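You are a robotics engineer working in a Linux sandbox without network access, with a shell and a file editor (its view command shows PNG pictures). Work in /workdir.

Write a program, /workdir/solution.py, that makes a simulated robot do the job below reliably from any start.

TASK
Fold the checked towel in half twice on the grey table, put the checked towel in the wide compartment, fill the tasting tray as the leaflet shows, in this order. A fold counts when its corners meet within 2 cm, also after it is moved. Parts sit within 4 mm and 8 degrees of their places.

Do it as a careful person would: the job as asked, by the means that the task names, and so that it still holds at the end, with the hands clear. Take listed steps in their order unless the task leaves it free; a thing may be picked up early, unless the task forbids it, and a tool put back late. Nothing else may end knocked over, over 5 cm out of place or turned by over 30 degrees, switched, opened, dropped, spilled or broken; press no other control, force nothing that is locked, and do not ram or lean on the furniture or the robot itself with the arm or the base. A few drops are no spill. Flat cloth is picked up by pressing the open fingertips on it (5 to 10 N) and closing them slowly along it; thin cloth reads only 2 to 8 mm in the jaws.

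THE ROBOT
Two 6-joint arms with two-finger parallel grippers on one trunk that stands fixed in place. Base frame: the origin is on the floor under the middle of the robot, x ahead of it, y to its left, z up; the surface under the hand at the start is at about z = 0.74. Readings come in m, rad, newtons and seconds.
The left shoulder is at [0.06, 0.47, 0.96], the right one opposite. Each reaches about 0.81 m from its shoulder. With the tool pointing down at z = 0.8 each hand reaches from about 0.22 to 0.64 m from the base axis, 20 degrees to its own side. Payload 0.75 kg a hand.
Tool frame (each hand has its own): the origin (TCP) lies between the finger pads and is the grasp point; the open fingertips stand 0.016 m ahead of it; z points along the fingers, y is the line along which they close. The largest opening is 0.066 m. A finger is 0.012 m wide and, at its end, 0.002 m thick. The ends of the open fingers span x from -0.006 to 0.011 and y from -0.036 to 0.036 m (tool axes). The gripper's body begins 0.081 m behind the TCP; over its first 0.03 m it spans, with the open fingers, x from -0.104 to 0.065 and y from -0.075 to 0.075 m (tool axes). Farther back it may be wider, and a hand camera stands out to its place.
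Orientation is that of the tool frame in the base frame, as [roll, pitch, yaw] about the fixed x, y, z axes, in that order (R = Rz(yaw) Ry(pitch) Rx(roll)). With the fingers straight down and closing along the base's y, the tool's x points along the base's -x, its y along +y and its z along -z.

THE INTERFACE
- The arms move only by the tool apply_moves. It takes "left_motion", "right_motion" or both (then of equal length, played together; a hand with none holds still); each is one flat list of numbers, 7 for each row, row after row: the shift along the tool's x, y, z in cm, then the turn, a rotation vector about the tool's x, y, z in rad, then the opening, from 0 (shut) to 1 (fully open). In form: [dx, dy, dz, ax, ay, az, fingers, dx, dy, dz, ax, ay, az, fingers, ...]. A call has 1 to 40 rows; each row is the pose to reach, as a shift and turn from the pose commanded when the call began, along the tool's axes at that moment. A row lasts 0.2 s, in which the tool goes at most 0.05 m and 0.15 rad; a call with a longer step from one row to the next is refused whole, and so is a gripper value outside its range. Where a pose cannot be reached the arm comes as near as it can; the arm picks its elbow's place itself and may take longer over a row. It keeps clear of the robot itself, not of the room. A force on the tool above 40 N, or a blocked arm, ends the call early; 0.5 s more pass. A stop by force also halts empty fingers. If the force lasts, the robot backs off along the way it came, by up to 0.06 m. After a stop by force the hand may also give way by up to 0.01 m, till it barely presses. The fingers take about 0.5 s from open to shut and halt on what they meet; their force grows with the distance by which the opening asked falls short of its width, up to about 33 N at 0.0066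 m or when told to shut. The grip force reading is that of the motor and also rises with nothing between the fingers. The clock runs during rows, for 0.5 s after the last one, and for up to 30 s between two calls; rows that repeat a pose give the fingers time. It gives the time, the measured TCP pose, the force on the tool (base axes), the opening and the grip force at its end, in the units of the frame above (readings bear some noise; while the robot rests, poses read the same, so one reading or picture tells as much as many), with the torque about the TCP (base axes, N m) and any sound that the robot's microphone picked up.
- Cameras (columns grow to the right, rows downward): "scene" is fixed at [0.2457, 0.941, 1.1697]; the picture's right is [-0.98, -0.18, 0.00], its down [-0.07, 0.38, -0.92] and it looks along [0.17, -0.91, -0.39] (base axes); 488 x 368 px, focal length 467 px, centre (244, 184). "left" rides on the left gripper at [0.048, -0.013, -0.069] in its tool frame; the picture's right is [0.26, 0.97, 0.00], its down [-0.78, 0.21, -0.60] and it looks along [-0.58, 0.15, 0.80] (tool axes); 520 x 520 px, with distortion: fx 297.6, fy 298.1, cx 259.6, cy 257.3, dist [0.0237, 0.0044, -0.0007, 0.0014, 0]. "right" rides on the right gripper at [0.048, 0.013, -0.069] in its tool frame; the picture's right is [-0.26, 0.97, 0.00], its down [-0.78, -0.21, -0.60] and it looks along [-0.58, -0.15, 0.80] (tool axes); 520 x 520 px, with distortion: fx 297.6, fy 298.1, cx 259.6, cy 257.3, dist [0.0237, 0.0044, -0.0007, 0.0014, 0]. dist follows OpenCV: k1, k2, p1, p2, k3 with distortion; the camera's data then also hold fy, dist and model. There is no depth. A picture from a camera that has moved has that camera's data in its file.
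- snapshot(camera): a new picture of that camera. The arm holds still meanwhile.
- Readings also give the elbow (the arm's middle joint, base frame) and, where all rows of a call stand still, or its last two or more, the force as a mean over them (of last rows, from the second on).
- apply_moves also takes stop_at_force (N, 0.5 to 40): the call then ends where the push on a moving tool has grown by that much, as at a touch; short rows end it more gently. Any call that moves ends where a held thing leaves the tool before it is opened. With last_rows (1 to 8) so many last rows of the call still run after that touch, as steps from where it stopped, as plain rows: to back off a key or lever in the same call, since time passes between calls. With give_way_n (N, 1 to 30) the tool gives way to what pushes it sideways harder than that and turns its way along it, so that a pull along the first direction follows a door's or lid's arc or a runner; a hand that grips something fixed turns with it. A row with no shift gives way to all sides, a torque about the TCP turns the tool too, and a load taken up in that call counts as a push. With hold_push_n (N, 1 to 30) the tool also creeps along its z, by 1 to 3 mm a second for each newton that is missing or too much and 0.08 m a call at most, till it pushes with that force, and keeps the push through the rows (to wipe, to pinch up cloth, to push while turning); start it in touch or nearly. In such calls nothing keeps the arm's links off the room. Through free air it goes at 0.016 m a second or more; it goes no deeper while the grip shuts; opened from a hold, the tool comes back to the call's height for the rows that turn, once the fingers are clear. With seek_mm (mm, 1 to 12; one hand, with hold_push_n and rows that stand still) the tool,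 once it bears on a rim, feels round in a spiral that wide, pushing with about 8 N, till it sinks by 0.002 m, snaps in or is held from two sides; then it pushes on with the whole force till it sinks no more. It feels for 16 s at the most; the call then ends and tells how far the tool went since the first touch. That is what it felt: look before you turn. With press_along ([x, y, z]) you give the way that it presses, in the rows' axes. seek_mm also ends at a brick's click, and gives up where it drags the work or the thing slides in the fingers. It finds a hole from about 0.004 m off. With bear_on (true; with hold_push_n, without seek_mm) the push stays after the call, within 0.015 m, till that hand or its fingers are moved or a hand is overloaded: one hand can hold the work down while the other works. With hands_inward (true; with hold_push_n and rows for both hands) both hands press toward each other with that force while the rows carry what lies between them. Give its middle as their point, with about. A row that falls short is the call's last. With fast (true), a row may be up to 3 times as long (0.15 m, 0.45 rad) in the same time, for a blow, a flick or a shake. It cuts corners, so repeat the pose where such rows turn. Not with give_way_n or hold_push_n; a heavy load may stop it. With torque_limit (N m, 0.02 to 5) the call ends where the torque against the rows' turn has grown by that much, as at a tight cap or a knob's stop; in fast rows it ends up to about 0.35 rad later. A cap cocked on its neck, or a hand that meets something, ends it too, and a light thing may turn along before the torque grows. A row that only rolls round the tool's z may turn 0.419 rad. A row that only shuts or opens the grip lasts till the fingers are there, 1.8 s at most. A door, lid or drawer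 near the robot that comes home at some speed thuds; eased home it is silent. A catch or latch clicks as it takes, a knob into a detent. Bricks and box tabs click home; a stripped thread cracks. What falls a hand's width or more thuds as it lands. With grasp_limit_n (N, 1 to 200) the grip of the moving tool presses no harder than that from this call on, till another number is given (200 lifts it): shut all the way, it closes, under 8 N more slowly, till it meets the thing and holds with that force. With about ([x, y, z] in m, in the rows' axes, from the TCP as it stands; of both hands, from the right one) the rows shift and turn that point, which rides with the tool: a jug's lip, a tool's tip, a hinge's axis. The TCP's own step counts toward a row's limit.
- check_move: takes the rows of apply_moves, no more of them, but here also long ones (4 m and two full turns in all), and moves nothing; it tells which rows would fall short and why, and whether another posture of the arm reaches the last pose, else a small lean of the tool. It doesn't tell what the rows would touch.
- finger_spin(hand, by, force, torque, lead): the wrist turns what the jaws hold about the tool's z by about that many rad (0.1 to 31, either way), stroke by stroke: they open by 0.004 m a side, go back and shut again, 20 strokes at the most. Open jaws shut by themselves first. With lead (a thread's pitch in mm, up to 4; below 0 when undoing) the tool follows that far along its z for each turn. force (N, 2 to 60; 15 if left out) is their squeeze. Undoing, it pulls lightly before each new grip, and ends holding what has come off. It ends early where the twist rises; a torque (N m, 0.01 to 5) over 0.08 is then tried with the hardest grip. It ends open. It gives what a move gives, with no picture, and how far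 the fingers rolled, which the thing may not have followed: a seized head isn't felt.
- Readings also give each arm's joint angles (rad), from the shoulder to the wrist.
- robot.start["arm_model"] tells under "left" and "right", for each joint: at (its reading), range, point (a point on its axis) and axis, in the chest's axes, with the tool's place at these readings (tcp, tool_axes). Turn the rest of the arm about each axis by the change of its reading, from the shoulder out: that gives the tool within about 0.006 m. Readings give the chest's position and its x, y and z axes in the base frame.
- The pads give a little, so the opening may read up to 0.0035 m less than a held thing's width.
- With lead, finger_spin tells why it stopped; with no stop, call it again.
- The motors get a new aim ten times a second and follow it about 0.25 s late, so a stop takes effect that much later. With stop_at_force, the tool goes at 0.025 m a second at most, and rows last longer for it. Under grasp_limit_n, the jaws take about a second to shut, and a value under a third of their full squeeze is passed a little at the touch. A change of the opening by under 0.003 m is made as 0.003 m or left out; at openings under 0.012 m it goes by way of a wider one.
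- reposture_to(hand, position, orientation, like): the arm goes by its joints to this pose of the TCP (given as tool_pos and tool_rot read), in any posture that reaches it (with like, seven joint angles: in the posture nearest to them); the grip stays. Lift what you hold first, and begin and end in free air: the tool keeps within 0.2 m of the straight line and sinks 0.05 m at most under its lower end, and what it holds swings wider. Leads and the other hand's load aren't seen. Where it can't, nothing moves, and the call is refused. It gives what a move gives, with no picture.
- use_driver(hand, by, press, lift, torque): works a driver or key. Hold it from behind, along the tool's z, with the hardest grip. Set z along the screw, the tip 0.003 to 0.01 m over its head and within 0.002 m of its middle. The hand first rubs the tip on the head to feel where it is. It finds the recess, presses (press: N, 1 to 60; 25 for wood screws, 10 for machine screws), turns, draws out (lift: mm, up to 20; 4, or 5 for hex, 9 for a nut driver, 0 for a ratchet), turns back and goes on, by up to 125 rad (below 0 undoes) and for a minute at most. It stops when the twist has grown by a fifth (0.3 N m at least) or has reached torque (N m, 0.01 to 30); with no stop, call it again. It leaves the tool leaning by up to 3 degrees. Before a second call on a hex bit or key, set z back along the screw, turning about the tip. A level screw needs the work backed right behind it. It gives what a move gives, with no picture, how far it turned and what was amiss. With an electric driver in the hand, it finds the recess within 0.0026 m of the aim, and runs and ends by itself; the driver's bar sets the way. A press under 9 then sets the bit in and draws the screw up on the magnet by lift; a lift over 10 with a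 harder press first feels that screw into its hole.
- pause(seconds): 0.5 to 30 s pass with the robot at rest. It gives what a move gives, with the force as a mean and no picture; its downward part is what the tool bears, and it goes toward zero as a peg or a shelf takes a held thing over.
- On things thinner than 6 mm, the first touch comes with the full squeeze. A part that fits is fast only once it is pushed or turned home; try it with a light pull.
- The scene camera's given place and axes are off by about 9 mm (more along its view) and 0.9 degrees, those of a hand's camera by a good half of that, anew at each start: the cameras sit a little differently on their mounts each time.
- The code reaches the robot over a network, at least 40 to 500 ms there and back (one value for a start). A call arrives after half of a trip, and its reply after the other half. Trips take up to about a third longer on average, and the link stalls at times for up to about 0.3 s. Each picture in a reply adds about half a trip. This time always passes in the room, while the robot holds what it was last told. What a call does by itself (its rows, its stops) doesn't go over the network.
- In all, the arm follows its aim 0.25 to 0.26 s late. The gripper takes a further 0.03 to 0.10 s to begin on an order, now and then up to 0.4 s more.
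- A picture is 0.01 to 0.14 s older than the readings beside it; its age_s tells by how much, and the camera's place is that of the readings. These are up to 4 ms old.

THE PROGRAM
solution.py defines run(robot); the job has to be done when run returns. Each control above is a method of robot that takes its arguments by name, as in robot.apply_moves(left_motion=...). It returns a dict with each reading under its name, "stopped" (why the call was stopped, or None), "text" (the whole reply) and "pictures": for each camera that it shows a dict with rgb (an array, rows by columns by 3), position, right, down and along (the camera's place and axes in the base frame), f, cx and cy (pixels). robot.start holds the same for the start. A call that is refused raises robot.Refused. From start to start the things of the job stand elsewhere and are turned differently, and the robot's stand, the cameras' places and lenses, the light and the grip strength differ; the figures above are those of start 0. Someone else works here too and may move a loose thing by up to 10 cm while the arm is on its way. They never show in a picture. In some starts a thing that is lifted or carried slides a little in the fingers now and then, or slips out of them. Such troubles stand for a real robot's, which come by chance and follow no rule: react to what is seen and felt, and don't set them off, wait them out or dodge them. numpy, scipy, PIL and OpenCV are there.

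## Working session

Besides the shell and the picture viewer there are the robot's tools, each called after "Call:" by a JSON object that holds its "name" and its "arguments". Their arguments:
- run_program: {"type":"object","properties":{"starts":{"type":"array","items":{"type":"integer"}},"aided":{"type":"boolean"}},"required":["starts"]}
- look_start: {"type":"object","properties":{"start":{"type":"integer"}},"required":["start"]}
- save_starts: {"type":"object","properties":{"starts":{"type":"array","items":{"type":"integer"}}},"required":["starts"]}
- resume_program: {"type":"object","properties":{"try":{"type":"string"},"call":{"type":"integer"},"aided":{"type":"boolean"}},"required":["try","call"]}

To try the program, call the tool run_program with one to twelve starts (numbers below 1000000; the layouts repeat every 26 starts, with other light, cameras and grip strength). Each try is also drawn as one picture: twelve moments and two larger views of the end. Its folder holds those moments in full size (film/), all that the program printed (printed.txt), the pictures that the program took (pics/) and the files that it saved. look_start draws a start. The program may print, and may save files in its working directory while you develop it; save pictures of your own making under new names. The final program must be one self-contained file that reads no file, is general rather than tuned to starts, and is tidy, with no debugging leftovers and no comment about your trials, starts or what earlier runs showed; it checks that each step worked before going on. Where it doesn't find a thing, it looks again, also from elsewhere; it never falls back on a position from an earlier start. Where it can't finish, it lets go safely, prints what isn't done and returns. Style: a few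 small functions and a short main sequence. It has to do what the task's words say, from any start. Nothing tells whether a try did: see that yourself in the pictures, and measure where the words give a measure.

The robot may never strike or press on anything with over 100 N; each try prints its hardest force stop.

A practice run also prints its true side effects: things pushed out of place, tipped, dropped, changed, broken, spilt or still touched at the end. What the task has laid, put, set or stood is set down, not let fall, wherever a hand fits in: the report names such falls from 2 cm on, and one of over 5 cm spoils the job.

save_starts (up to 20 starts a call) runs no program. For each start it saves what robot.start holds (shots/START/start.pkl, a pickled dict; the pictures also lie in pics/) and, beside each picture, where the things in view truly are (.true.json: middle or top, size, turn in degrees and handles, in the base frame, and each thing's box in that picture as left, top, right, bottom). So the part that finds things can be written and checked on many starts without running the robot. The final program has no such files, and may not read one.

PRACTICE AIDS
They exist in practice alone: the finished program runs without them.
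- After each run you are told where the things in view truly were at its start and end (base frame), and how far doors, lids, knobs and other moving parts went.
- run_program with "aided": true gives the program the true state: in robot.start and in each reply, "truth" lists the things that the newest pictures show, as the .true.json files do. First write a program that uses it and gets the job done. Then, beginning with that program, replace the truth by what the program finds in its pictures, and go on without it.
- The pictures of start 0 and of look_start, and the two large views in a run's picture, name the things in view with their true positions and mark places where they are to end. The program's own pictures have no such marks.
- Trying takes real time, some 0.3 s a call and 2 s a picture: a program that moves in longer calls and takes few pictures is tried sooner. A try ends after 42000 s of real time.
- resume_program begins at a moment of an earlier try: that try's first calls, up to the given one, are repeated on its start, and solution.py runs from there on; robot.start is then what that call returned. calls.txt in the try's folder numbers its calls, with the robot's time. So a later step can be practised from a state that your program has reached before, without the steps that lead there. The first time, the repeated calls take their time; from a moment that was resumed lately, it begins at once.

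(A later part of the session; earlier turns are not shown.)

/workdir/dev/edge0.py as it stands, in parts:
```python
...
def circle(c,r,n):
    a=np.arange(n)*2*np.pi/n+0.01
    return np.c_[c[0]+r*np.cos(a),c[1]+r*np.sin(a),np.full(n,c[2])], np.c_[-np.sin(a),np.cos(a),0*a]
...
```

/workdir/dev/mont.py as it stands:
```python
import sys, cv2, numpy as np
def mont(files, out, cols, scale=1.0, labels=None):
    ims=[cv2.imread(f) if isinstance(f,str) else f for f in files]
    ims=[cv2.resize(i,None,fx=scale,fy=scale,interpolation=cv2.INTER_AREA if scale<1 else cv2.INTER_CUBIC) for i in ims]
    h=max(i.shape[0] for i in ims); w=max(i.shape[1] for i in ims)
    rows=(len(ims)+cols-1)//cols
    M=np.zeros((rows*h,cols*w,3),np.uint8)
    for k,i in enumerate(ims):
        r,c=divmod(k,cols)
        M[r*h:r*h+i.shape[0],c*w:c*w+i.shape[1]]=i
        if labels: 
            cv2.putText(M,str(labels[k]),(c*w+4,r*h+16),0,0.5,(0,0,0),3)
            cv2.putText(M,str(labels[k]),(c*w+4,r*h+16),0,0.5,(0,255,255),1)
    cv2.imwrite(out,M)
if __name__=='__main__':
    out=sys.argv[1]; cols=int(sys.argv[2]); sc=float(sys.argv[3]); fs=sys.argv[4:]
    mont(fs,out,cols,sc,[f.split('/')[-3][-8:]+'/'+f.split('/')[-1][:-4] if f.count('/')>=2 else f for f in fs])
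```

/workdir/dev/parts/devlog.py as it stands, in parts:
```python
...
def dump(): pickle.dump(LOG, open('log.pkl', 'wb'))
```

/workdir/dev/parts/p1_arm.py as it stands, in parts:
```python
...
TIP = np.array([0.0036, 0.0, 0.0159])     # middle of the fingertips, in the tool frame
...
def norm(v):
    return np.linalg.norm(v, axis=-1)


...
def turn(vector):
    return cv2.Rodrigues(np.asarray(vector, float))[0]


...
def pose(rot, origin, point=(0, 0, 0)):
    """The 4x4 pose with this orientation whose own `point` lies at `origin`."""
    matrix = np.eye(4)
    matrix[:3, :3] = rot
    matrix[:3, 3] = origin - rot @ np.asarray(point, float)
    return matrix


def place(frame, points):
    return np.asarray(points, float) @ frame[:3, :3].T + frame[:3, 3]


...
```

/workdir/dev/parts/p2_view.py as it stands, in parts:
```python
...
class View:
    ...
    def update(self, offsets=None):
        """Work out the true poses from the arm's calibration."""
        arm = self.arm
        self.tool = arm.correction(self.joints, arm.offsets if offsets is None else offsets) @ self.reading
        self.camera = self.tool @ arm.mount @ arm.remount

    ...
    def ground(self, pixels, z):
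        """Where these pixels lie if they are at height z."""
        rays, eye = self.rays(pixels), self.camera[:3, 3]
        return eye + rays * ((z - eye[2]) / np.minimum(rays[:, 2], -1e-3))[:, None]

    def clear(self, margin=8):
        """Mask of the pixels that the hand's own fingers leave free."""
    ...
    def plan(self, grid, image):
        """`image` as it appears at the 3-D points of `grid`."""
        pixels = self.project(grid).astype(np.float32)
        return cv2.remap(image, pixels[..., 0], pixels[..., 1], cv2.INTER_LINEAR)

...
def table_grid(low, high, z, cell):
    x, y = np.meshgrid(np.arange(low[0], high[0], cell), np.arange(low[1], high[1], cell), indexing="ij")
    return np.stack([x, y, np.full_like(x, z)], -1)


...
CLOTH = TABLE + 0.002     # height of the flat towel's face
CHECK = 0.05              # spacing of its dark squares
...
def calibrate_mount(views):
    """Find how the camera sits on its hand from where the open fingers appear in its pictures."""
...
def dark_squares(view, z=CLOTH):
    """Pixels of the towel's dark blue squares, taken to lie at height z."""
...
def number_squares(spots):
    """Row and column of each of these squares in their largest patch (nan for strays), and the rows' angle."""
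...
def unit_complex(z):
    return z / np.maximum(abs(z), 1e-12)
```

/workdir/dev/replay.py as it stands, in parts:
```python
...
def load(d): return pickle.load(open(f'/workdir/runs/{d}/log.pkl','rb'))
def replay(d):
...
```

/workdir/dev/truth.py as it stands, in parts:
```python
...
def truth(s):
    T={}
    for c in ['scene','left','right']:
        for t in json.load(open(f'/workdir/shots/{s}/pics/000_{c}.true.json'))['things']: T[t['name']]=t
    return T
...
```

```bash
cd /workdir/dev; cat parts/p1_arm.py parts/p1b_play.py
```

```text
import cv2
import numpy as np
from scipy import ndimage
from scipy.optimize import least_squares
from scipy.spatial.transform import Rotation

TABLE = 0.740
JAWS = 0.066                              # largest opening
TIP = np.array([0.0036, 0.0, 0.0159])     # middle of the fingertips, in the tool frame
UP = np.array([0.0, 0.0, 1.0])
JOINTS = [0, 1, 3, 4, 5, 6]               # the readings that belong to real joints


class Failed(Exception):
    """A step did not work out."""


# ---------------------------------------------------------------- geometry

def norm(v):
    return np.linalg.norm(v, axis=-1)


def unit(v):
    return v / np.maximum(norm(v), 1e-12)[..., None]


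def turn(vector):
    return cv2.Rodrigues(np.asarray(vector, float))[0]


def angle_of(rot):
    return Rotation.from_matrix(rot).as_rotvec()


def at(xy, z):
    return np.array([xy[0], xy[1], z])


def pose(rot, origin, point=(0, 0, 0)):
    """The 4x4 pose with this orientation whose own `point` lies at `origin`."""
    matrix = np.eye(4)
    matrix[:3, :3] = rot
    matrix[:3, 3] = origin - rot @ np.asarray(point, float)
    return matrix


def place(frame, points):
    return np.asarray(points, float) @ frame[:3, :3].T + frame[:3, 3]


def shifted(frame, by):
    return pose(frame[:3, :3], frame[:3, 3] + by)


def nudge(six):
    return pose(turn(six[:3]), six[3:])


def aim(tilt=0.0, heading=0.0, spin=0.0):
    """Fingers down, leaning `tilt` degrees towards `heading`, then spun about their own axis."""
    lean = Rotation.from_euler("ZY", [heading, -tilt], degrees=True).as_matrix()
    return lean @ np.diag([-1.0, 1.0, -1.0]) @ turn(np.radians(spin) * UP)


def between(start, end, count):
    spin = angle_of(start[:3, :3].T @ end[:3, :3])
    return [pose(start[:3, :3] @ turn(spin * t), start[:3, 3] * (1 - t) + end[:3, 3] * t)
            for t in np.arange(1, count + 1) / count]


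def rows_needed(start, end, step):
    spin = norm(angle_of(start[:3, :3].T @ end[:3, :3]))
    return int(max(norm(end[:3, 3] - start[:3, 3]) / step, spin / min(0.12, 6 * step))) + 1


# ---------------------------------------------------------------- arms

class Arm:
    """One arm. Poses given to it and taken from it are true ones, corrected by its calibration."""

    def __init__(self, robot, name):
        self.robot, self.name = robot, name
        self.side = 1 if name == "left" else -1
        model, chest = robot.start["arm_model"][name], np.array(robot.start["chest position"])
        self.zero, self.limits = np.array(model["at"])[JOINTS], np.array(model["range"])[JOINTS]
        self.points = np.array(model["point"])[JOINTS] + chest
        self.axes = unit(np.array(model["axis"])[JOINTS])
        self.home = pose(turn(angle_of(np.array(model["tool_axes"]).T)), model["tcp"] + chest)
        self.offsets = np.zeros(6)        # true minus read joint angles
        self.slack = np.zeros(6)          # how far each joint trails its command
        self.sag = np.zeros(6)            # how far it rests off its command besides
        self.read(robot.start)
        self.mount = np.linalg.inv(self.reading) @ camera_pose(robot.start["pictures"][name])
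        self.remount = np.eye(4)          # true camera in the frame of the stated one
        self.opening = 1.0
        self.heading = np.zeros(6)
        self.sync()

    def read(self, reply):
        get = lambda what: reply[f"{self.name}_{what}"]
        self.reading = pose(Rotation.from_euler("xyz", get("tool_rot")).as_matrix(), np.array(get("tool_pos")))
        self.joints = self.solve(self.reading, np.array(get("joint angles"))[JOINTS])
        self.width, self.squeeze = get("grip_width"), get("gripper_force")
        self.force = np.array(get("contact_force"))

    def sync(self):
        """Take the place where the arm stands as the one that is commanded."""
        self.command, self.goal = self.joints.copy(), self.tool

    def forward(self, joints):
        """Tool pose and Jacobian at these joint angles."""
        frame, axes, points = np.eye(4), [], []
        for axis, point, change in zip(self.axes, self.points, joints - self.zero):
            axes.append(frame[:3, :3] @ axis)
            points.append(place(frame, point))
            frame = frame @ pose(turn(axis * change), point, point)
        frame = frame @ self.home
        return frame, np.vstack([np.cross(axes, frame[:3, 3] - points).T, np.transpose(axes)])

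    def solve(self, goal, joints):
        """Joint angles nearest to `joints` that give the pose, or come closest to it."""
        for _ in range(25):
            frame, jacobian = self.forward(joints)
            error = np.r_[goal[:3, 3] - frame[:3, 3], angle_of(goal[:3, :3] @ frame[:3, :3].T)]
            if norm(error) < 2e-5:
                break
            step = np.linalg.solve(jacobian.T @ jacobian + 1e-5 * np.eye(6), jacobian.T @ error)
            joints = joints + step * min(1.0, 0.4 / max(abs(step).max(), 1e-9))
        return joints

    def reaches(self, goal, margin=0.03):
        """Whether the pose lies within reach, with room left at the joints' ends."""
        wrist = place(goal, [0, 0, -0.2]) - self.points[1]
        if norm(wrist) > 0.601:
            return False
        waist = np.arctan2(wrist[1], wrist[0]) * self.axes[0, 2]
        joints = self.solve(goal, np.array([waist, 0.5, 1.2, 0.0, 1.2, 0.0]))
        if norm(self.forward(joints)[0][:3, 3] - goal[:3, 3]) > 1e-3:
            return False
        joints = joints - self.offsets
        return bool(np.all((joints > self.limits[:, 0] + margin) & (joints < self.limits[:, 1] - margin)))

    def correction(self, joints, offsets):
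        """What turns a pose read at these joint angles into the true one."""
        return self.forward(joints + offsets)[0] @ np.linalg.inv(self.forward(joints)[0])

    @property
    def tool(self):
        return self.forward(self.joints + self.offsets)[0]

    @property
    def tip(self):
        return place(self.tool, TIP)

    def line(self, *goals, step=0.04):
        """Poses from the last goal along straight lines through these."""
        path = [self.goal]
        for goal in goals:
            path += between(path[-1], goal, rows_needed(path[-1], goal, step))
        return path[1:]

    def commands(self, path):
        """Joint commands for a path: each joint is led by as much as friction holds it back."""
        joints, out = self.joints + self.offsets, []
        for goal in path:
            wanted = self.solve(goal, joints)
            moving = abs(wanted - joints) > 0.0012
            self.heading = np.where(moving, np.sign(wanted - joints), self.heading)
            out.append(wanted - self.offsets - self.sag + self.slack * self.heading)
            joints = wanted
        return np.clip(out, self.limits[:, 0] + 0.002, self.limits[:, 1] - 0.002)

    def rows(self, commands, openings):
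        back = np.linalg.inv(self.forward(self.command)[0])
        frames = [back @ self.forward(joints)[0] for joints in commands]
        return [float(v) for frame, opening in zip(frames, openings)
                for v in (*100 * frame[:3, 3], *angle_of(frame[:3, :3]), opening)]

    def look(self):
        return View(self.robot.snapshot(camera=self.name)["pictures"][self.name], self)


def play(paths, openings=None, **options):
    """Move one or both arms along their paths; `openings` gives an arm's opening at the end, or for each row."""
    count = max(len(path) for path in paths.values())
    plans = {}
    for arm, path in paths.items():
        wanted = (openings or {}).get(arm, arm.opening)
        grips = np.linspace(arm.opening, wanted, count + 1)[1:] if np.isscalar(wanted) else np.array(wanted)
        path = path + path[-1:] * (count - len(path))
        plans[arm] = path, arm.commands(path), np.clip(grips, 0, 1)
    for first in range(0, count, 40):
        part = slice(first, first + 40)
        rows = {f"{arm.name}_motion": arm.rows(commands[part], grips[part])
                for arm, (_, commands, grips) in plans.items()}
        reply = arm.robot.apply_moves(**rows, **options)
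        for arm, (path, commands, grips) in plans.items():
            arm.read(reply)
            arm.goal, arm.command, arm.opening = path[part][-1], commands[part][-1], float(grips[part][-1])
        if reply["stopped"]:
            for arm in plans:
                arm.sync()
            break
    return reply


def move(goals, openings=None, step=0.04, rest=1):
    """Take the arms to their poses together, along straight lines."""
    count = max(rows_needed(arm.goal, goal, step) for arm, goal in goals.items())
    return play({arm: between(arm.goal, goal, count) + [goal] * rest for arm, goal in goals.items()}, openings)
```

```bash
cd /workdir/dev; cat parts/p2_view.py parts/devlog.py replay.py build.sh; cat exp3.py 2>/dev/null || cat parts/exp3.py
```

```text
# ---------------------------------------------------------------- pictures

def camera_pose(picture):
    axes = np.array([picture["right"], picture["down"], picture["along"]], float).T
    return pose(turn(angle_of(axes)), np.array(picture["position"], float))


class View:
    """A picture of a hand's camera, with the true pose of the camera and the tool."""

    def __init__(self, picture, arm):
        self.rgb, self.arm = picture["rgb"], arm
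        self.lens = np.array([[picture["f"], 0, picture["cx"]], [0, picture["fy"], picture["cy"]], [0, 0, 1.0]])
        self.distortion = np.array(picture["dist"], float)
        self.joints, self.reading, self.width = arm.joints, arm.reading, arm.width
        self.stated = camera_pose(picture)
        self.logs = cv2.GaussianBlur(np.log(self.rgb.astype(np.float32) + 25), (0, 0), 0.8)
        self.update()

    def update(self, offsets=None):
        """Work out the true poses from the arm's calibration."""
        arm = self.arm
        self.tool = arm.correction(self.joints, arm.offsets if offsets is None else offsets) @ self.reading
        self.camera = self.tool @ arm.mount @ arm.remount

    def project(self, points, camera=None):
        camera = self.camera if camera is None else camera
        local = (np.asarray(points, float) - camera[:3, 3]) @ camera[:3, :3]
        x, y = (np.clip(local[..., k] / np.maximum(local[..., 2], 1e-3), -3, 3) for k in (0, 1))
        k1, k2, p1, p2, _ = self.distortion
        r2 = x * x + y * y
        radial = 1 + k1 * r2 + k2 * r2 * r2
        bent = np.stack([x * radial + 2 * p1 * x * y + p2 * (r2 + 2 * x * x),
                         y * radial + p1 * (r2 + 2 * y * y) + 2 * p2 * x * y], -1)
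        return bent * np.diag(self.lens)[:2] + self.lens[:2, 2]

    def rays(self, pixels):
        flat = cv2.undistortPoints(np.asarray(pixels, float).reshape(-1, 1, 2), self.lens, self.distortion)
        return np.c_[flat[:, 0], np.ones(len(flat))] @ self.camera[:3, :3].T

    def ground(self, pixels, z):
        """Where these pixels lie if they are at height z."""
        rays, eye = self.rays(pixels), self.camera[:3, 3]
        return eye + rays * ((z - eye[2]) / np.minimum(rays[:, 2], -1e-3))[:, None]

    def clear(self, margin=8):
        """Mask of the pixels that the hand's own fingers leave free."""
        mask = np.zeros(self.rgb.shape[:2], np.uint8)
        for side in (-1, 1):
            shape = FINGER_HULL * [1, side, 1] + [0, side * self.width / 2, 0]
            shape = (shape[:, None] + (shape[None] - shape[:, None]) * np.linspace(0, 1, 5)[:, None, None, None])
            outline = self.project(place(self.tool, shape.reshape(-1, 3)))
            cv2.fillConvexPoly(mask, cv2.convexHull(outline.astype(np.int32)), 1)
        mask[[0, -1]] = mask[:, [0, -1]] = 1
        return cv2.dilate(mask, cv2.getStructuringElement(cv2.MORPH_ELLIPSE, (2 * margin + 1,) * 2)) == 0

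    def plan(self, grid, image):
        """`image` as it appears at the 3-D points of `grid`."""
        pixels = self.project(grid).astype(np.float32)
        return cv2.remap(image, pixels[..., 0], pixels[..., 1], cv2.INTER_LINEAR)

    def edges(self, pixels, normals, span):
        """For each pixel, how far along its normal the strongest edge nearby lies, and its strength."""
        along = np.arange(-span - 1, span + 1.01, 0.5)
        across = normals[:, ::-1] * [-1, 1]
        profile = 0
        for aside in (-1.5, 0, 1.5):
            spots = (pixels[:, None] + across[:, None] * aside + normals[:, None] * along[:, None]).astype(np.float32)
            profile += cv2.remap(self.logs, spots[..., 0], spots[..., 1], cv2.INTER_LINEAR,
                                 borderMode=cv2.BORDER_REPLICATE) / 3
        slope = norm(profile[:, 2:] - profile[:, :-2])
        before, here, after, along = slope[:, :-2], slope[:, 1:-1], slope[:, 2:], along[2:-2]
        score = np.where((here >= before) & (here >= after), here, 0) * np.exp(-0.8 * (along / span) ** 2)
        best = np.arange(len(pixels)), score.argmax(1)
        a, b, c = before[best], here[best], after[best]
        return along[best[1]] + np.clip(0.25 * (a - c) / np.minimum(a - 2 * b + c, -1e-6), -0.25, 0.25), score[best]

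    def outline(self, points, tangents):
        """Pixels and picture normals of points on 3-D edges."""
        pixels = self.project(points)
        return pixels, unit(self.project(points + 1e-4 * tangents) - pixels)[:, ::-1] * [1, -1]

    def fit(self, shape, start, spread, spans, mask=None):
        """Move the numbers of `shape` (giving edge points and tangents) until it lies on the picture's edges.

        `spread` tells how far each number may be off. Gives the numbers and the share of points that fit.
        """
        start, spread = np.array(start, float), np.array(spread, float)
        numbers, share = start.copy(), 0.0
        for span in spans:
            pixels, normals = self.outline(*shape(numbers))
            seen = inside(np.ones(self.rgb.shape[:2], bool) if mask is None else mask, pixels)
            if seen.sum() < 12:
                return numbers, 0.0
            pixels, normals = pixels[seen], normals[seen]
            gaps, strength = self.edges(pixels, normals, span)
            slopes = np.stack([((self.project(shape(numbers + 1e-3 * step)[0][seen]) - pixels) * normals).sum(1)
                               for step in np.diag(spread)], 1) * 1e3
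            change, noise = np.zeros(len(start)), 0.25 * span
            for _ in range(5):
                weights = (strength > 0.02) / (noise ** 2 + (gaps - slopes @ change) ** 2) / 4
                change = np.linalg.solve(slopes.T @ (slopes * weights[:, None]) + np.eye(len(start)),
                                         slopes.T @ (gaps * weights) - (numbers - start) / spread)
            numbers = numbers + change * spread
            share = np.mean((abs(gaps - slopes @ change) < 0.9) & (strength > 0.02))
        return numbers, share


def inside(mask, pixels):
    """Which pixels lie on the mask."""
    cols, rows = np.moveaxis(np.round(pixels).astype(int), -1, 0)
    within = (cols >= 0) & (rows >= 0) & (cols < mask.shape[1]) & (rows < mask.shape[0])
    return within & mask[rows * within, cols * within]


def segment(start, end, count):
    start, end = np.array(start, float), np.array(end, float)
    return start + (end - start) * ((np.arange(count) + 0.5) / count)[:, None], np.tile(unit(end - start), (count, 1))


def joined(edges):
    return tuple(np.vstack(part) for part in zip(*edges))


def moved(frame, edges):
    return place(frame, edges[0]), edges[1] @ frame[:3, :3].T


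def table_grid(low, high, z, cell):
    x, y = np.meshgrid(np.arange(low[0], high[0], cell), np.arange(low[1], high[1], cell), indexing="ij")
    return np.stack([x, y, np.full_like(x, z)], -1)


# ---------------------------------------------------------------- calibration

FINGER_HULL = np.array([[0.0084, 0, 0.016], [-0.0013, 0, 0.016], [0.0084, 0.0025, 0.016], [-0.0213, 0.0052, -0.04],
                        [0.0156, 0.0176, -0.02], [0.021, 0.031, -0.04], [0.021, 0.0052, -0.04],
                        [-0.026, 0.006, -0.06], [0.021, 0.031, -0.06]])
CLOTH = TABLE + 0.002     # height of the flat towel's face
CHECK = 0.05              # spacing of its dark squares


def finger_edges(width):
    """The outline of both fingertips in the tool frame."""
    edges = []
    for side in (-1, 1):
        corner = lambda x, y, z: (x, side * (width / 2 - 0.0002 + y), z)
        edges += [segment(corner(0.0074, 0, 0.0159), corner(-0.0003, 0, 0.0159), 10),
                  segment(corner(-0.00125, 0, 0.0159), corner(-0.0213, 0.0054, -0.04), 20),
                  segment(corner(0.0084, 0.0023, 0.0159), corner(0.0156, 0.0176, -0.02), 20)]
    return joined(edges)


def calibrate_mount(views):
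    """Find how the camera sits on its hand from where the open fingers appear in its pictures."""
    view, arm = views[0], views[0].arm
    own = view.logs
    view.logs = np.mean([v.logs for v in views], 0)
    edges = moved(np.linalg.inv(arm.mount), finger_edges(view.width))
    shape = lambda six: moved(view.camera @ np.linalg.inv(nudge(six)), edges)
    steps = np.arange(-0.016, 0.0161, 0.001)
    shifts = np.stack(np.meshgrid(steps[6:-6], steps[6:-6], steps), -1).reshape(-1, 3)
    pixels, normals = view.project(edges[0] - shifts[:, None], np.eye(4)), view.outline(*shape(np.zeros(6)))[1]
    grey = cv2.GaussianBlur(view.logs.max(2), (0, 0), 1.5)
    sides = [cv2.remap(grey, *np.moveaxis(pixels + way * normals, -1, 0).astype(np.float32), cv2.INTER_LINEAR,
                       borderMode=cv2.BORDER_REPLICATE) for way in (-4, 4)]
    start = np.r_[0, 0, 0, shifts[np.minimum(abs(sides[0] - sides[1]), 0.6).mean(1).argmax()]]
    six, share = view.fit(shape, start, [0.006] * 3 + [0.005] * 3, (8, 6, 4, 3, 3))
    view.logs = own
    if share < 0.6:
        raise Failed(f"the {arm.name} camera does not show its fingers")
    arm.remount = nudge(six)
    for v in views:
        v.update()


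def dark_squares(view, z=CLOTH):
    """Pixels of the towel's dark blue squares, taken to lie at height z."""
    foot, cell = view.camera[:2, 3], 0.001
    reach = min(0.42, 1.7 * (view.camera[2, 3] - z))
    grid = table_grid(foot - reach, foot + reach, z, cell)
    logs, seen = view.plan(grid, view.logs), view.plan(grid, view.clear().astype(np.float32)) > 0.99
    seen &= (grid - view.camera[:3, 3]) @ view.camera[:3, 2] > 0.03
    blob = lambda image: cv2.GaussianBlur(image, (0, 0), 3.0)
    ring = lambda image: cv2.GaussianBlur(image, (0, 0), 9.0)
    red, blue = logs[..., 0].copy(), logs[..., 2] - logs[..., 0]
    score, tint = ring(red) - blob(red), blob(blue) - ring(blue)
    peaks = (score == ndimage.maximum_filter(score, 21)) & (score > 0.12) & (tint > 0.05)
    peaks &= ndimage.minimum_filter(seen, 27)
    sharp, spots = cv2.GaussianBlur(blue - red, (0, 0), 1.0), []
    for i, j in np.argwhere(peaks):
        patch = sharp[i - 11:i + 12, j - 11:j + 12]
        top, rim = np.median(patch[8:15, 8:15]), np.percentile(np.r_[patch[[0, -1]].ravel(), patch[:, [0, -1]].ravel()], 85)
        weight = np.clip((patch - rim) / max(top - rim, 1e-3) * 4 - 1.5, 0, 1)
        if 110 < weight.sum() < 290:
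            spots.append(grid[i, j] + np.r_[(np.array(ndimage.center_of_mass(weight)) - 11) * cell, 0])
    return view.project(np.reshape(spots, (-1, 3)))


def number_squares(spots):
    """Row and column of each of these squares in their largest patch (nan for strays), and the rows' angle."""
    gaps = spots[None, :, :2] - spots[:, None, :2]
    gaps = gaps[..., 0] + 1j * gaps[..., 1]
    near = abs(abs(gaps) - CHECK) < 0.013
    angle = np.angle(np.sum(unit_complex(gaps[near]) ** 4)) / 4
    gaps = gaps * np.exp(-1j * angle) / CHECK
    steps = np.round(gaps)
    linked = near & (abs(gaps - steps) < 0.27)
    numbers = np.full(len(spots), np.nan, complex)
    if linked.any():
        queue = [linked.sum(1).argmax()]
        numbers[queue[0]] = 0
        for known in queue:
            for other in np.flatnonzero(linked[known] & np.isnan(numbers)):
                numbers[other] = numbers[known] + steps[known, other]
                queue.append(other)
    return numbers, angle


def unit_complex(z):
    return z / np.maximum(abs(z), 1e-12)


# ---- DEV ONLY
import pickle, time
LOG = []
class Logged:
    def __init__(s, robot):
        s.r = robot; s.start = robot.start; s.Refused = robot.Refused; s.last = robot.start; s.truth = robot.start.get('truth'); s.n = 0
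        LOG.append(('start', robot.start))
    def __getattr__(s, name):
        def call(**kw):
            s.n += 1
            r = getattr(s.r, name)(**kw)
            if r.get('truth'): s.truth = r['truth']
            if 'time' in r: s.last = r
            LOG.append((name, kw, r, s.n))
            return r
        return call
    def thing(s, name):
        for t in s.truth or []:
            if t['name'] == name: return t
OUT = open('out.txt', 'w')
def note(*a):
    with np.printoptions(precision=4, suppress=True, linewidth=200): print(*a, file=OUT, flush=True)
def keep(tag, obj): LOG.append(('keep', tag, obj))
def dump(): pickle.dump(LOG, open('log.pkl', 'wb'))
import pickle, numpy as np, lib
from lib import *
class Rb: pass
def load(d): return pickle.load(open(f'/workdir/runs/{d}/log.pkl','rb'))
def replay(d):
    log=load(d); r=Rb(); r.start=log[0][1]
    arms={n:Arm(r,n) for n in('left','right')}; views=[]
    for e in log[1:]:
        if e[0]=='keep':
            if e[1]=='calib':
                for n,(o,m) in e[2].items(): arms[n].offsets,arms[n].remount=o,m
                for v in views: v.update()
        elif e[0]=='snapshot':
            n=e[1]['camera']
            if n in arms:
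                v=View(e[2]['pictures'][n],arms[n]); v.truth={t['name']:t for t in e[2].get('truth',[])}; v.n=e[3]; views.append(v)
        elif 'time' in e[2]:
            for a in arms.values(): a.read(e[2])
    return log,arms,views
def kept(log,tag): return [e[2] for e in log if e[0]=='keep' and e[1]==tag]
#!/bin/bash
# usage: build.sh exp.py  -> dev build ; parts p*.py in order
cd /workdir/dev/parts; cat $(ls p[0-9]*.py | LC_ALL=C sort) devlog.py ids.py "$@" > /workdir/solution.py; python3 -m py_compile /workdir/solution.py
cat $(ls p[0-9]*.py | LC_ALL=C sort) > /workdir/dev/lib.py
def run(robot):
    robot = Logged(robot)
    L, R = Arm(robot, 'left'), Arm(robot, 'right')
    cx, cy = robot.thing('checked towel')['centre'][:2]
    try:
        V = [(-15,0,.33,.13,1.0),(0,60,cx-.05,.25,.95),(25,30,cx-.07,.14,.88),(-10,-25,cx-.12,.12,.90),(-10,100,cx+.03,.22,.93),(0,20,cx-.12,.15,.83),
             (35,60,cx-.06,.17,.86),(-20,30,cx-.08,.16,.92),(10,-10,cx-.15,.12,.93),(15,90,cx,.25,.87)]
        for tilt, az, x, y, z in V:
            goals = {a: pose(aim(tilt, -a.side*az), np.array([x, cy + a.side*y, z])) for a in (L, R)}
            ok = [a.reaches(g) for a, g in goals.items()]
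            if not all(ok): note('skip', tilt, az, ok); continue
            before = {a: a.joints for a in (L, R)}
            r = move(goals)
            keep('joints', {a.name: (before[a], a.joints, a.command, a.heading) for a in (L, R)})
            L.look(); R.look()
        rng = np.random.default_rng(0)
        for k in range(24):
            if k % 8 == 0: base = [(0,30,.35,.22,.85),(0,30,.52,.25,.80),(30,40,.52,.15,.80)][k//8]
            d = rng.normal(size=3)*.008
            goals = {a: pose(aim(base[0], -a.side*base[1])@turn(rng.normal(size=3)*.03), np.array([base[2], a.side*base[3], base[4]+.03])+d) for a in (L, R)}
            before = {a: a.joints for a in (L, R)}
            move(goals, step=.02)
            keep('joints', {a.name: (before[a], a.joints, a.command, a.heading) for a in (L, R)})
    finally:
        dump()
```

```bash
cd /workdir/dev; cat > cal1.py <<'EOF'
from replay import *
import sys,time
for d in ['006_start0','006_start3','006_start5','006_start6']:
    log,arms,views=replay(d)
    out={}
    for a in arms.values():
        vs=[v for v in views if v.arm is a]
        calibrate_mount(vs)
        for v in vs:
            v.px=dark_squares(v)
        print(d,a.name,[len(v.px) for v in vs], np.round(a.remount[:3,3]*1000,1))
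    for v in views: v.logs=None
    for a in arms.values(): a.robot=None
    pickle.dump((arms,views),open(f'/tmp/{d}.pkl','wb'))
print(views[0].truth['checked towel'])
EOF
time python3 cal1.py; ls ../runs/006_start0/pics | head -30
```

```text
000_left.json
000_left.png
000_right.json
000_right.png
000_scene.json
000_scene.png
002_left.json
002_left.png
003_right.json
003_right.png
005_left.json
005_left.png
006_right.json
006_right.png
009_left.json
009_left.png
010_right.json
010_right.png
012_left.json
012_left.png
013_right.json
013_right.png
016_left.json
016_left.png
017_right.json
017_right.png
019_left.json
019_left.png
020_right.json
020_right.png
numpy/_core/fromnumeric.py:3860: RuntimeWarning: Mean of empty slice.
  return _methods._mean(a, axis=axis, dtype=dtype,
numpy/_core/_methods.py:144: RuntimeWarning: invalid value encountered in divide
  ret = ret.dtype.type(ret / rcount)
Traceback (most recent call last):
  File "/workdir/dev/cal1.py", line 10, in <module>
    v.px=dark_squares(v)
         ~~~~~~~~~~~~^^^
  File "/workdir/dev/lib.py", line 406, in dark_squares
    top, rim = np.median(patch[8:15, 8:15]), np.percentile(np.r_[patch[[0, -1]].ravel(), patch[:, [0, -1]].ravel()], 85)
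                                                                                         ~~~~~^^^^^^^^^^^^
IndexError: index 0 is out of bounds for axis 1 with size 0

real	0m1.946s
user	0m1.397s
sys	0m0.538s
```

```bash
cd /workdir/dev; sed -i 's/ndimage.minimum_filter(seen, 27)/ndimage.minimum_filter(seen, 27, mode="constant")/' parts/p2_view.py; ./build.sh exp3.py; time python3 cal1.py; python3 mont.py m.png 5 0.55 ../runs/006_start0/pics/0{02,05,09,12,16,19,2[2-9],3?}_left.png
```

```text
006_start0 left [24, 30, 16, 14, 36, 15, 17, 24, 20, 14] [ 2.1 -0.3 -3.8]
006_start0 right [25, 28, 16, 18, 35, 14, 13, 21, 20, 15] [2.8 0.7 4.1]
006_start3 left [19, 22, 15, 13, 34, 12, 17, 20, 15, 15] [ 4.2 -2.6 -3.8]
006_start3 right [24, 26, 16, 19, 35, 17, 14, 22, 21, 19] [-1.8 -1.9 -2.3]
006_start5 left [20, 22, 19, 13, 34, 13, 16, 22, 17, 13] [-3.2 -0.3  4.2]
006_start5 right [27, 34, 20, 22, 39, 19, 15, 29, 24, 16] [-4.8  1.4  1.2]
006_start6 left [26, 26, 15, 15, 9, 13, 14, 10] [ 0.6 -1.5  4.5]
006_start6 right [28, 33, 19, 21, 15, 17, 22, 18] [ 3.9 -4.7  1.5]
{'name': 'checked towel', 'centre': [0.556, 0.013, 0.741], 'corners': [[0.4, -0.194, 0.741], [0.701, -0.193, 0.741], [0.706, 0.209, 0.741], [0.404, 0.209, 0.742]], 'top_z': 0.742, 'own_corners': [[0.4, -0.194, 0.741], [0.701, -0.193, 0.741], [0.706, 0.209, 0.741], [0.404, 0.209, 0.742]], 'lies_open': 1.0}
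real	0m16.614s
user	0m15.651s
sys	0m1.965s
```

View /workdir/dev/m.png

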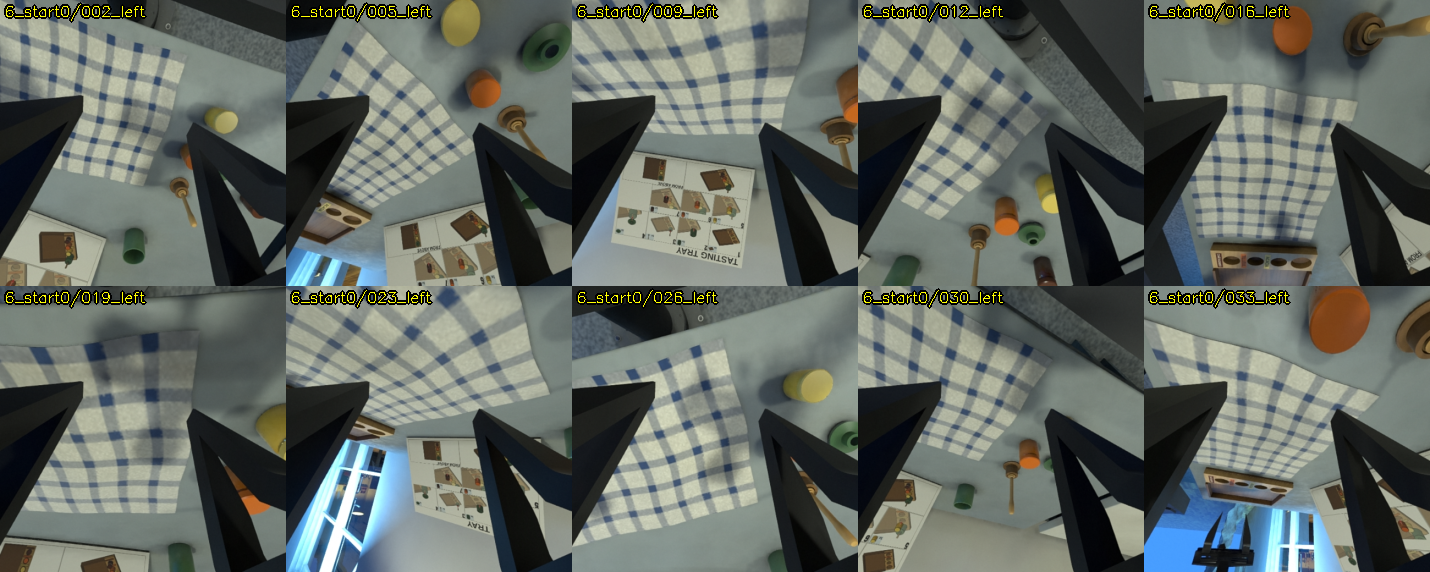

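```bash
cd /workdir/dev; cat > cal2.py <<'EOF'
from replay import *
import sys,time
np.set_printoptions(precision=2,suppress=True,linewidth=200)
def flat(p): return p[...,0]+1j*p[...,1]
def fit(arms,views,extra=0,sel=None):
    arms=list(arms.values())
    for v in views:
        v.update(); n,ang=number_squares(v.ground(v.px,CLOTH)); ok=~np.isnan(n); v.px2=v.px[ok]; v.num=n[ok]; v.ang=ang
    base={a:a.remount.copy() for a in arms}
    sd=np.radians([1,1,1,2,2,2])
    def setp(p):
        for k,a in enumerate(arms):
            a.offsets=p[1+6*k:7+6*k]*sd
            if extra:
                # rotate about fingertips
                t=np.linalg.inv(a.mount@base[a]); c=place(t,TIP)
                a.remount=base[a]@pose(turn(p[13+3*k:16+3*k]*0.005),c,c)
        for v in views: v.update()
    def spots(): return [flat(v.ground(v.px2,CLOTH)) for v in views]
    def r1(p):
        setp(p); out=[]
        for v,g in zip(views,spots()):
            e=g-CHECK*np.exp(1j*p[0])*v.num; out.append((e-e.mean())/0.003)
        e=np.concatenate(out); return np.r_[e.real,e.imag,p[1:]]
    p=np.zeros(13+6*extra); p[0]=np.median([v.ang for v in views])
    p=least_squares(r1,p,loss='soft_l1',x_scale=np.r_[.02,np.ones(len(p)-1)],diff_step=None,max_nfev=10).x
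    setp(p); G=spots()
    org=[np.mean(g*np.exp(-1j*p[0])/CHECK-v.num) for v,g in zip(views,G)]
    rel=np.array(org)-org[0]
    print('  stage1 frac (mm)',np.abs(rel-np.round(rel))*50)
    num=np.concatenate([v.num+np.round(o) for v,o in zip(views,rel)])
    keys,idx=np.unique(num,return_inverse=True); cnt=np.bincount(idx)
    print('  extents',np.ptp(keys.real)+1,np.ptp(keys.imag)+1,len(keys))
    rng=np.concatenate([norm(v.ground(v.px2,CLOTH)-v.camera[:3,3]) for v in views])
    sig=0.0004+0.001*rng
    def r2(p,raw=False):
        setp(p); g=np.concatenate(spots())
        m=(np.bincount(idx,g.real)+1j*np.bincount(idx,g.imag))/cnt
        e=(g-m[idx])
        l=m-CHECK*np.exp(1j*p[0])*keys; l=l-l.mean()
        if raw: return e,m,l
        e=e/sig; l=l/0.003
        return np.r_[e.real,e.imag,l.real,l.imag,p[1:]]
    p=least_squares(r2,p,loss='soft_l1',x_scale=np.r_[.02,np.ones(len(p)-1)],max_nfev=15).x
    e,m,l=r2(p,True)
    print('  rms mm',np.sqrt(np.mean(abs(e)**2))*1000,'median',np.median(abs(e))*1000,'lattice',np.sqrt(np.mean(abs(l)**2))*1000)
    k=0; pv=[]
    for v in views:
        pv.append(np.sqrt(np.mean(abs(e[k:k+len(v.num)])**2))*1000); k+=len(v.num)
    print('  per view',np.array(pv))
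    for a in arms: print('  ',a.name,np.degrees(a.offsets))
    if extra: print('  mount',np.degrees(p[13:]*.005))
    tw=views[0].truth['checked towel']; c=flat(np.array(tw['own_corners']))
    ex=unit_complex(c[1]-c[0]+c[2]-c[3])
    k0=np.argmin(abs(m-c[0])); k1=np.argmin(abs(m-c[2]))
    print('  first sq rel. corner',(m[k0]-c[0])/ex*1000,(m[k1]-c[2])/ex*1000,'mean-centre',(m.mean()-c.mean())/ex*1000,'ang',np.degrees(p[0]-np.angle(ex)))
    return m,keys,l
if __name__=='__main__':
  for d in ['006_start0','006_start3','006_start5','006_start6']:
    for extra in (0,1):
        arms,views=pickle.load(open(f'/tmp/{d}.pkl','rb'))
        print(d,extra); t=time.time(); fit(arms,views,extra); print('  t',time.time()-t)
EOF
python3 cal2.py
```

```text
006_start0 0
  stage1 frac (mm) [ 0.    4.36  1.2   4.45  6.27  2.7   2.66  4.23  1.08  2.51  3.99  3.26 12.93  1.06  1.97  3.34  2.95  3.78  3.86  0.99]
  extents 6.0 8.0 48
  rms mm 0.848846390198226 median 0.6114622821020869 lattice 4.642626411426398
  per view [0.51 0.7  0.61 1.38 0.65 0.54 0.5  0.92 1.06 0.95 0.7  0.91 0.56 1.64 0.51 0.57 1.12 0.72 0.66 0.41]
   left [ 0.1  -0.71  0.33  2.85 -1.43  0.56]
   right [-0.13 -0.49  0.58 -2.55  2.15  1.74]
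  first sq rel. corner (0.6260799202480354+1.140332201318529j) (-42.88181921936921-50.01353712010708j) mean-centre (-17.652017807492-20.04943320205764j) ang -1.7878901064042665
  t 2.757920980453491
006_start0 1
  stage1 frac (mm) [ 0.    4.66  1.99  3.75  5.64  2.67  2.29  4.72  1.68  1.08  3.39  3.16 12.1   0.26  1.44  2.95  2.99  4.26  2.61  2.32]
  extents 6.0 8.0 48
  rms mm 0.5787173521779948 median 0.40578223379565187 lattice 4.613092102618737
  per view [0.45 0.44 0.36 0.85 0.43 0.6  0.4  0.62 0.63 0.81 0.46 0.66 0.28 0.82 0.46 0.46 0.79 0.45 0.5  0.44]
   left [ 0.06 -0.46  0.18  2.86 -1.34  0.52]
   right [-0.13 -0.07  0.21 -2.48  2.38  1.87]
  mount [-0.18 -0.12 -0.06 -0.21  0.28  0.17]
  first sq rel. corner (0.7321157571838873+2.2937125788610424j) (-43.16362231893087-50.05579251277524j) mean-centre (-17.85011214132335-19.546252247879405j) ang -1.8764834590346835
  t 3.509401559829712
006_start3 0
  stage1 frac (mm) [ 0.    4.44  1.99  4.9   3.32  3.57  3.01  3.45  1.87  5.18  4.56  2.89 12.91  1.23  2.09  3.97  2.87  4.07  6.08  3.33]
  extents 6.0 9.0 50
  rms mm 0.8061553759728867 median 0.5885904801124473 lattice 4.9375026090596
  per view [0.88 1.48 0.43 0.71 0.59 0.47 0.55 0.72 0.65 0.79 1.32 1.39 0.36 0.58 0.45 0.93 0.62 0.92 0.58 0.44]
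   left [ 0.11 -0.47  0.14  1.3   0.14  0.05]
   right [ 0.17 -0.72  0.64 -1.49  1.45  3.08]
  first sq rel. corner (1.2267733699416703+3.6438998586990836j) (-44.84798227032744-46.37428313302393j) mean-centre (-16.123829869587073-26.550300358750846j) ang -1.4019953140209713
  t 2.324202299118042
006_start3 1
  stage1 frac (mm) [ 0.    6.77  2.51  6.42  3.25  5.84  3.05  5.92  3.12  6.39  4.57  4.85 13.75  3.11  2.43  5.94  2.71  6.71  7.13  4.81]
  extents 6.0 9.0 50
  rms mm 0.49578660397755214 median 0.37568881704733076 lattice 4.946205581210296
  per view [0.31 0.55 0.48 0.62 0.26 0.27 0.33 0.43 0.58 0.51 0.54 0.55 0.39 0.45 0.37 0.82 0.41 0.45 0.43 0.52]
   left [ 0.05 -0.1  -0.18  1.29  0.25 -0.02]
   right [ 0.1  -0.2   0.17 -1.45  1.63  3.04]
  mount [-0.32  0.02  0.04 -0.41  0.1   0.11]
  first sq rel. corner (2.8824445126006104+4.555426114905818j) (-43.79507526724819-46.37329905967538j) mean-centre (-15.169184876243584-26.24821181867509j) ang -1.4519118657840966
  t 3.9924919605255127
006_start5 0
  stage1 frac (mm) [ 0.    7.39  4.35  6.81  5.41 10.69  4.04  8.41  8.62  8.8   6.09  8.9  16.42  6.89  4.23  7.77  2.74 10.02 11.81  3.98]
  extents 6.0 8.0 47
  rms mm 0.8754163728057792 median 0.6266241776221196 lattice 4.741868161965147
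  per view [0.53 0.52 0.63 0.93 0.64 1.07 0.6  0.74 1.21 1.41 0.62 0.82 0.88 0.65 0.46 0.58 0.68 1.2  0.73 0.55]
   left [-0.29  0.08 -0.5   0.36 -2.07 -1.51]
   right [ 0.57 -0.58  0.43 -1.13 -3.86  1.93]
  first sq rel. corner (17.910406471673454+7.616123500770685j) (-29.14866858415765-40.88209616137017j) mean-centre (0.07250200015413565-12.993899629149098j) ang -1.0288075789618782
  t 2.3664445877075195
006_start5 1
  stage1 frac (mm) [ 0.    9.64  4.02  7.35  5.49 11.75  3.93 10.02  8.05  8.21  6.03  9.49 16.16  5.56  4.03  8.78  2.88 12.33 11.4   3.44]
  extents 6.0 8.0 47
  rms mm 0.6822560032013893 median 0.5285967557580448 lattice 4.707257599272667
  per view [0.32 0.63 0.68 0.78 0.38 0.83 0.36 0.6  0.74 1.04 0.63 0.96 0.39 0.58 0.48 0.51 0.45 0.84 0.58 0.51]
   left [-0.33  0.11 -0.5   0.44 -2.   -1.34]
   right [ 0.56 -0.4   0.29 -1.09 -3.76  1.96]
  mount [ 0.01 -0.27 -0.08 -0.14  0.18  0.06]
  first sq rel. corner (17.97331072022875+8.182679784553143j) (-30.425540162599606-40.657258516603704j) mean-centre (-0.46989160667946106-12.852241531545385j) ang -0.9570069600361167
  t 3.442946434020996
006_start6 0
  stage1 frac (mm) [ 0.    8.13  3.83  7.7   2.45 11.06  1.66  9.54  3.35  9.64 12.06  9.05  2.4   9.48  6.14  7.48]
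  extents 6.0 9.0 50
  rms mm 0.7866036328210432 median 0.6267690792661123 lattice 5.092418757853693
  per view [0.55 1.08 0.7  1.05 0.86 1.36 0.35 0.52 0.7  1.1  0.36 0.47 0.41 0.5  0.41 0.6 ]
   left [-0.41 -0.39  0.31  0.88  0.25 -2.76]
   right [ 0.59 -0.19 -0.13 -0.5  -0.3   0.24]
  first sq rel. corner (6.294087102647321+9.89820864534131j) (-43.39009713743452-39.82666645222661j) mean-centre (-8.876546024046903-24.501519370963486j) ang -1.05718902141278
  t 2.382336378097534
006_start6 1
  stage1 frac (mm) [ 0.    9.15  5.58  8.56  0.94 11.32  1.21 10.15  2.29 10.08 12.2   9.13  2.58 10.26  7.41  7.67]
  extents 6.0 9.0 50
  rms mm 0.45991184520269845 median 0.32588880380796753 lattice 5.16367137613926
  per view [0.2  0.39 0.28 0.65 0.47 0.89 0.26 0.39 0.33 0.63 0.3  0.46 0.21 0.3  0.33 0.4 ]
   left [-0.5  -0.09 -0.05  0.98  0.4  -2.65]
   right [ 0.43  0.16 -0.45 -0.42 -0.16  0.12]
  mount [-0.18 -0.17 -0.05 -0.41 -0.01 -0.03]
  first sq rel. corner (7.944863093798555+9.497436757024042j) (-42.76023677957957-39.7853268671611j) mean-centre (-7.660504994573805-25.14091317391264j) ang -0.9946803428156141
  t 3.4276540279388428
```

```bash
cd /workdir/dev; cat > cal3.py <<'EOF'
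from cal2 import *
ims=[]
for d in ['006_start0','006_start3','006_start5','006_start6']:
    arms,views=pickle.load(open(f'/tmp/{d}.pkl','rb'))
    m,keys,l=fit(arms,views,1)
    tw=views[0].truth['checked towel']; c=np.array(tw['own_corners']); cen=c.mean(0)
    lo=cen[:2]-[.19,.24]; grid=table_grid(lo,cen[:2]+[.19,.24],CLOTH,0.001)
    acc=0;w=0
    for v in views:
        ok=v.plan(grid,v.clear().astype(np.float32))*((grid-v.camera[:3,3])@v.camera[:3,2]>.03)/norm(grid-v.camera[:3,3])**6
        acc=acc+v.plan(grid,v.rgb.astype(np.float32))*ok[...,None]; w=w+ok
    im=np.ascontiguousarray((acc/np.maximum(w,1e-9)[...,None]).clip(0,255).astype(np.uint8)[...,::-1])
    for p in c: cv2.circle(im,(int((p[1]-lo[1])*1000),int((p[0]-lo[0])*1000)),3,(0,0,255),1)
    ims.append(im[:380,:480])
cv2.imwrite('m.png',cv2.resize(np.vstack([np.hstack(ims[:2]),np.hstack(ims[2:])]),None,fx=1.4,fy=1.4))
EOF
python3 cal3.py >/dev/null
```

```text
(no output)
```

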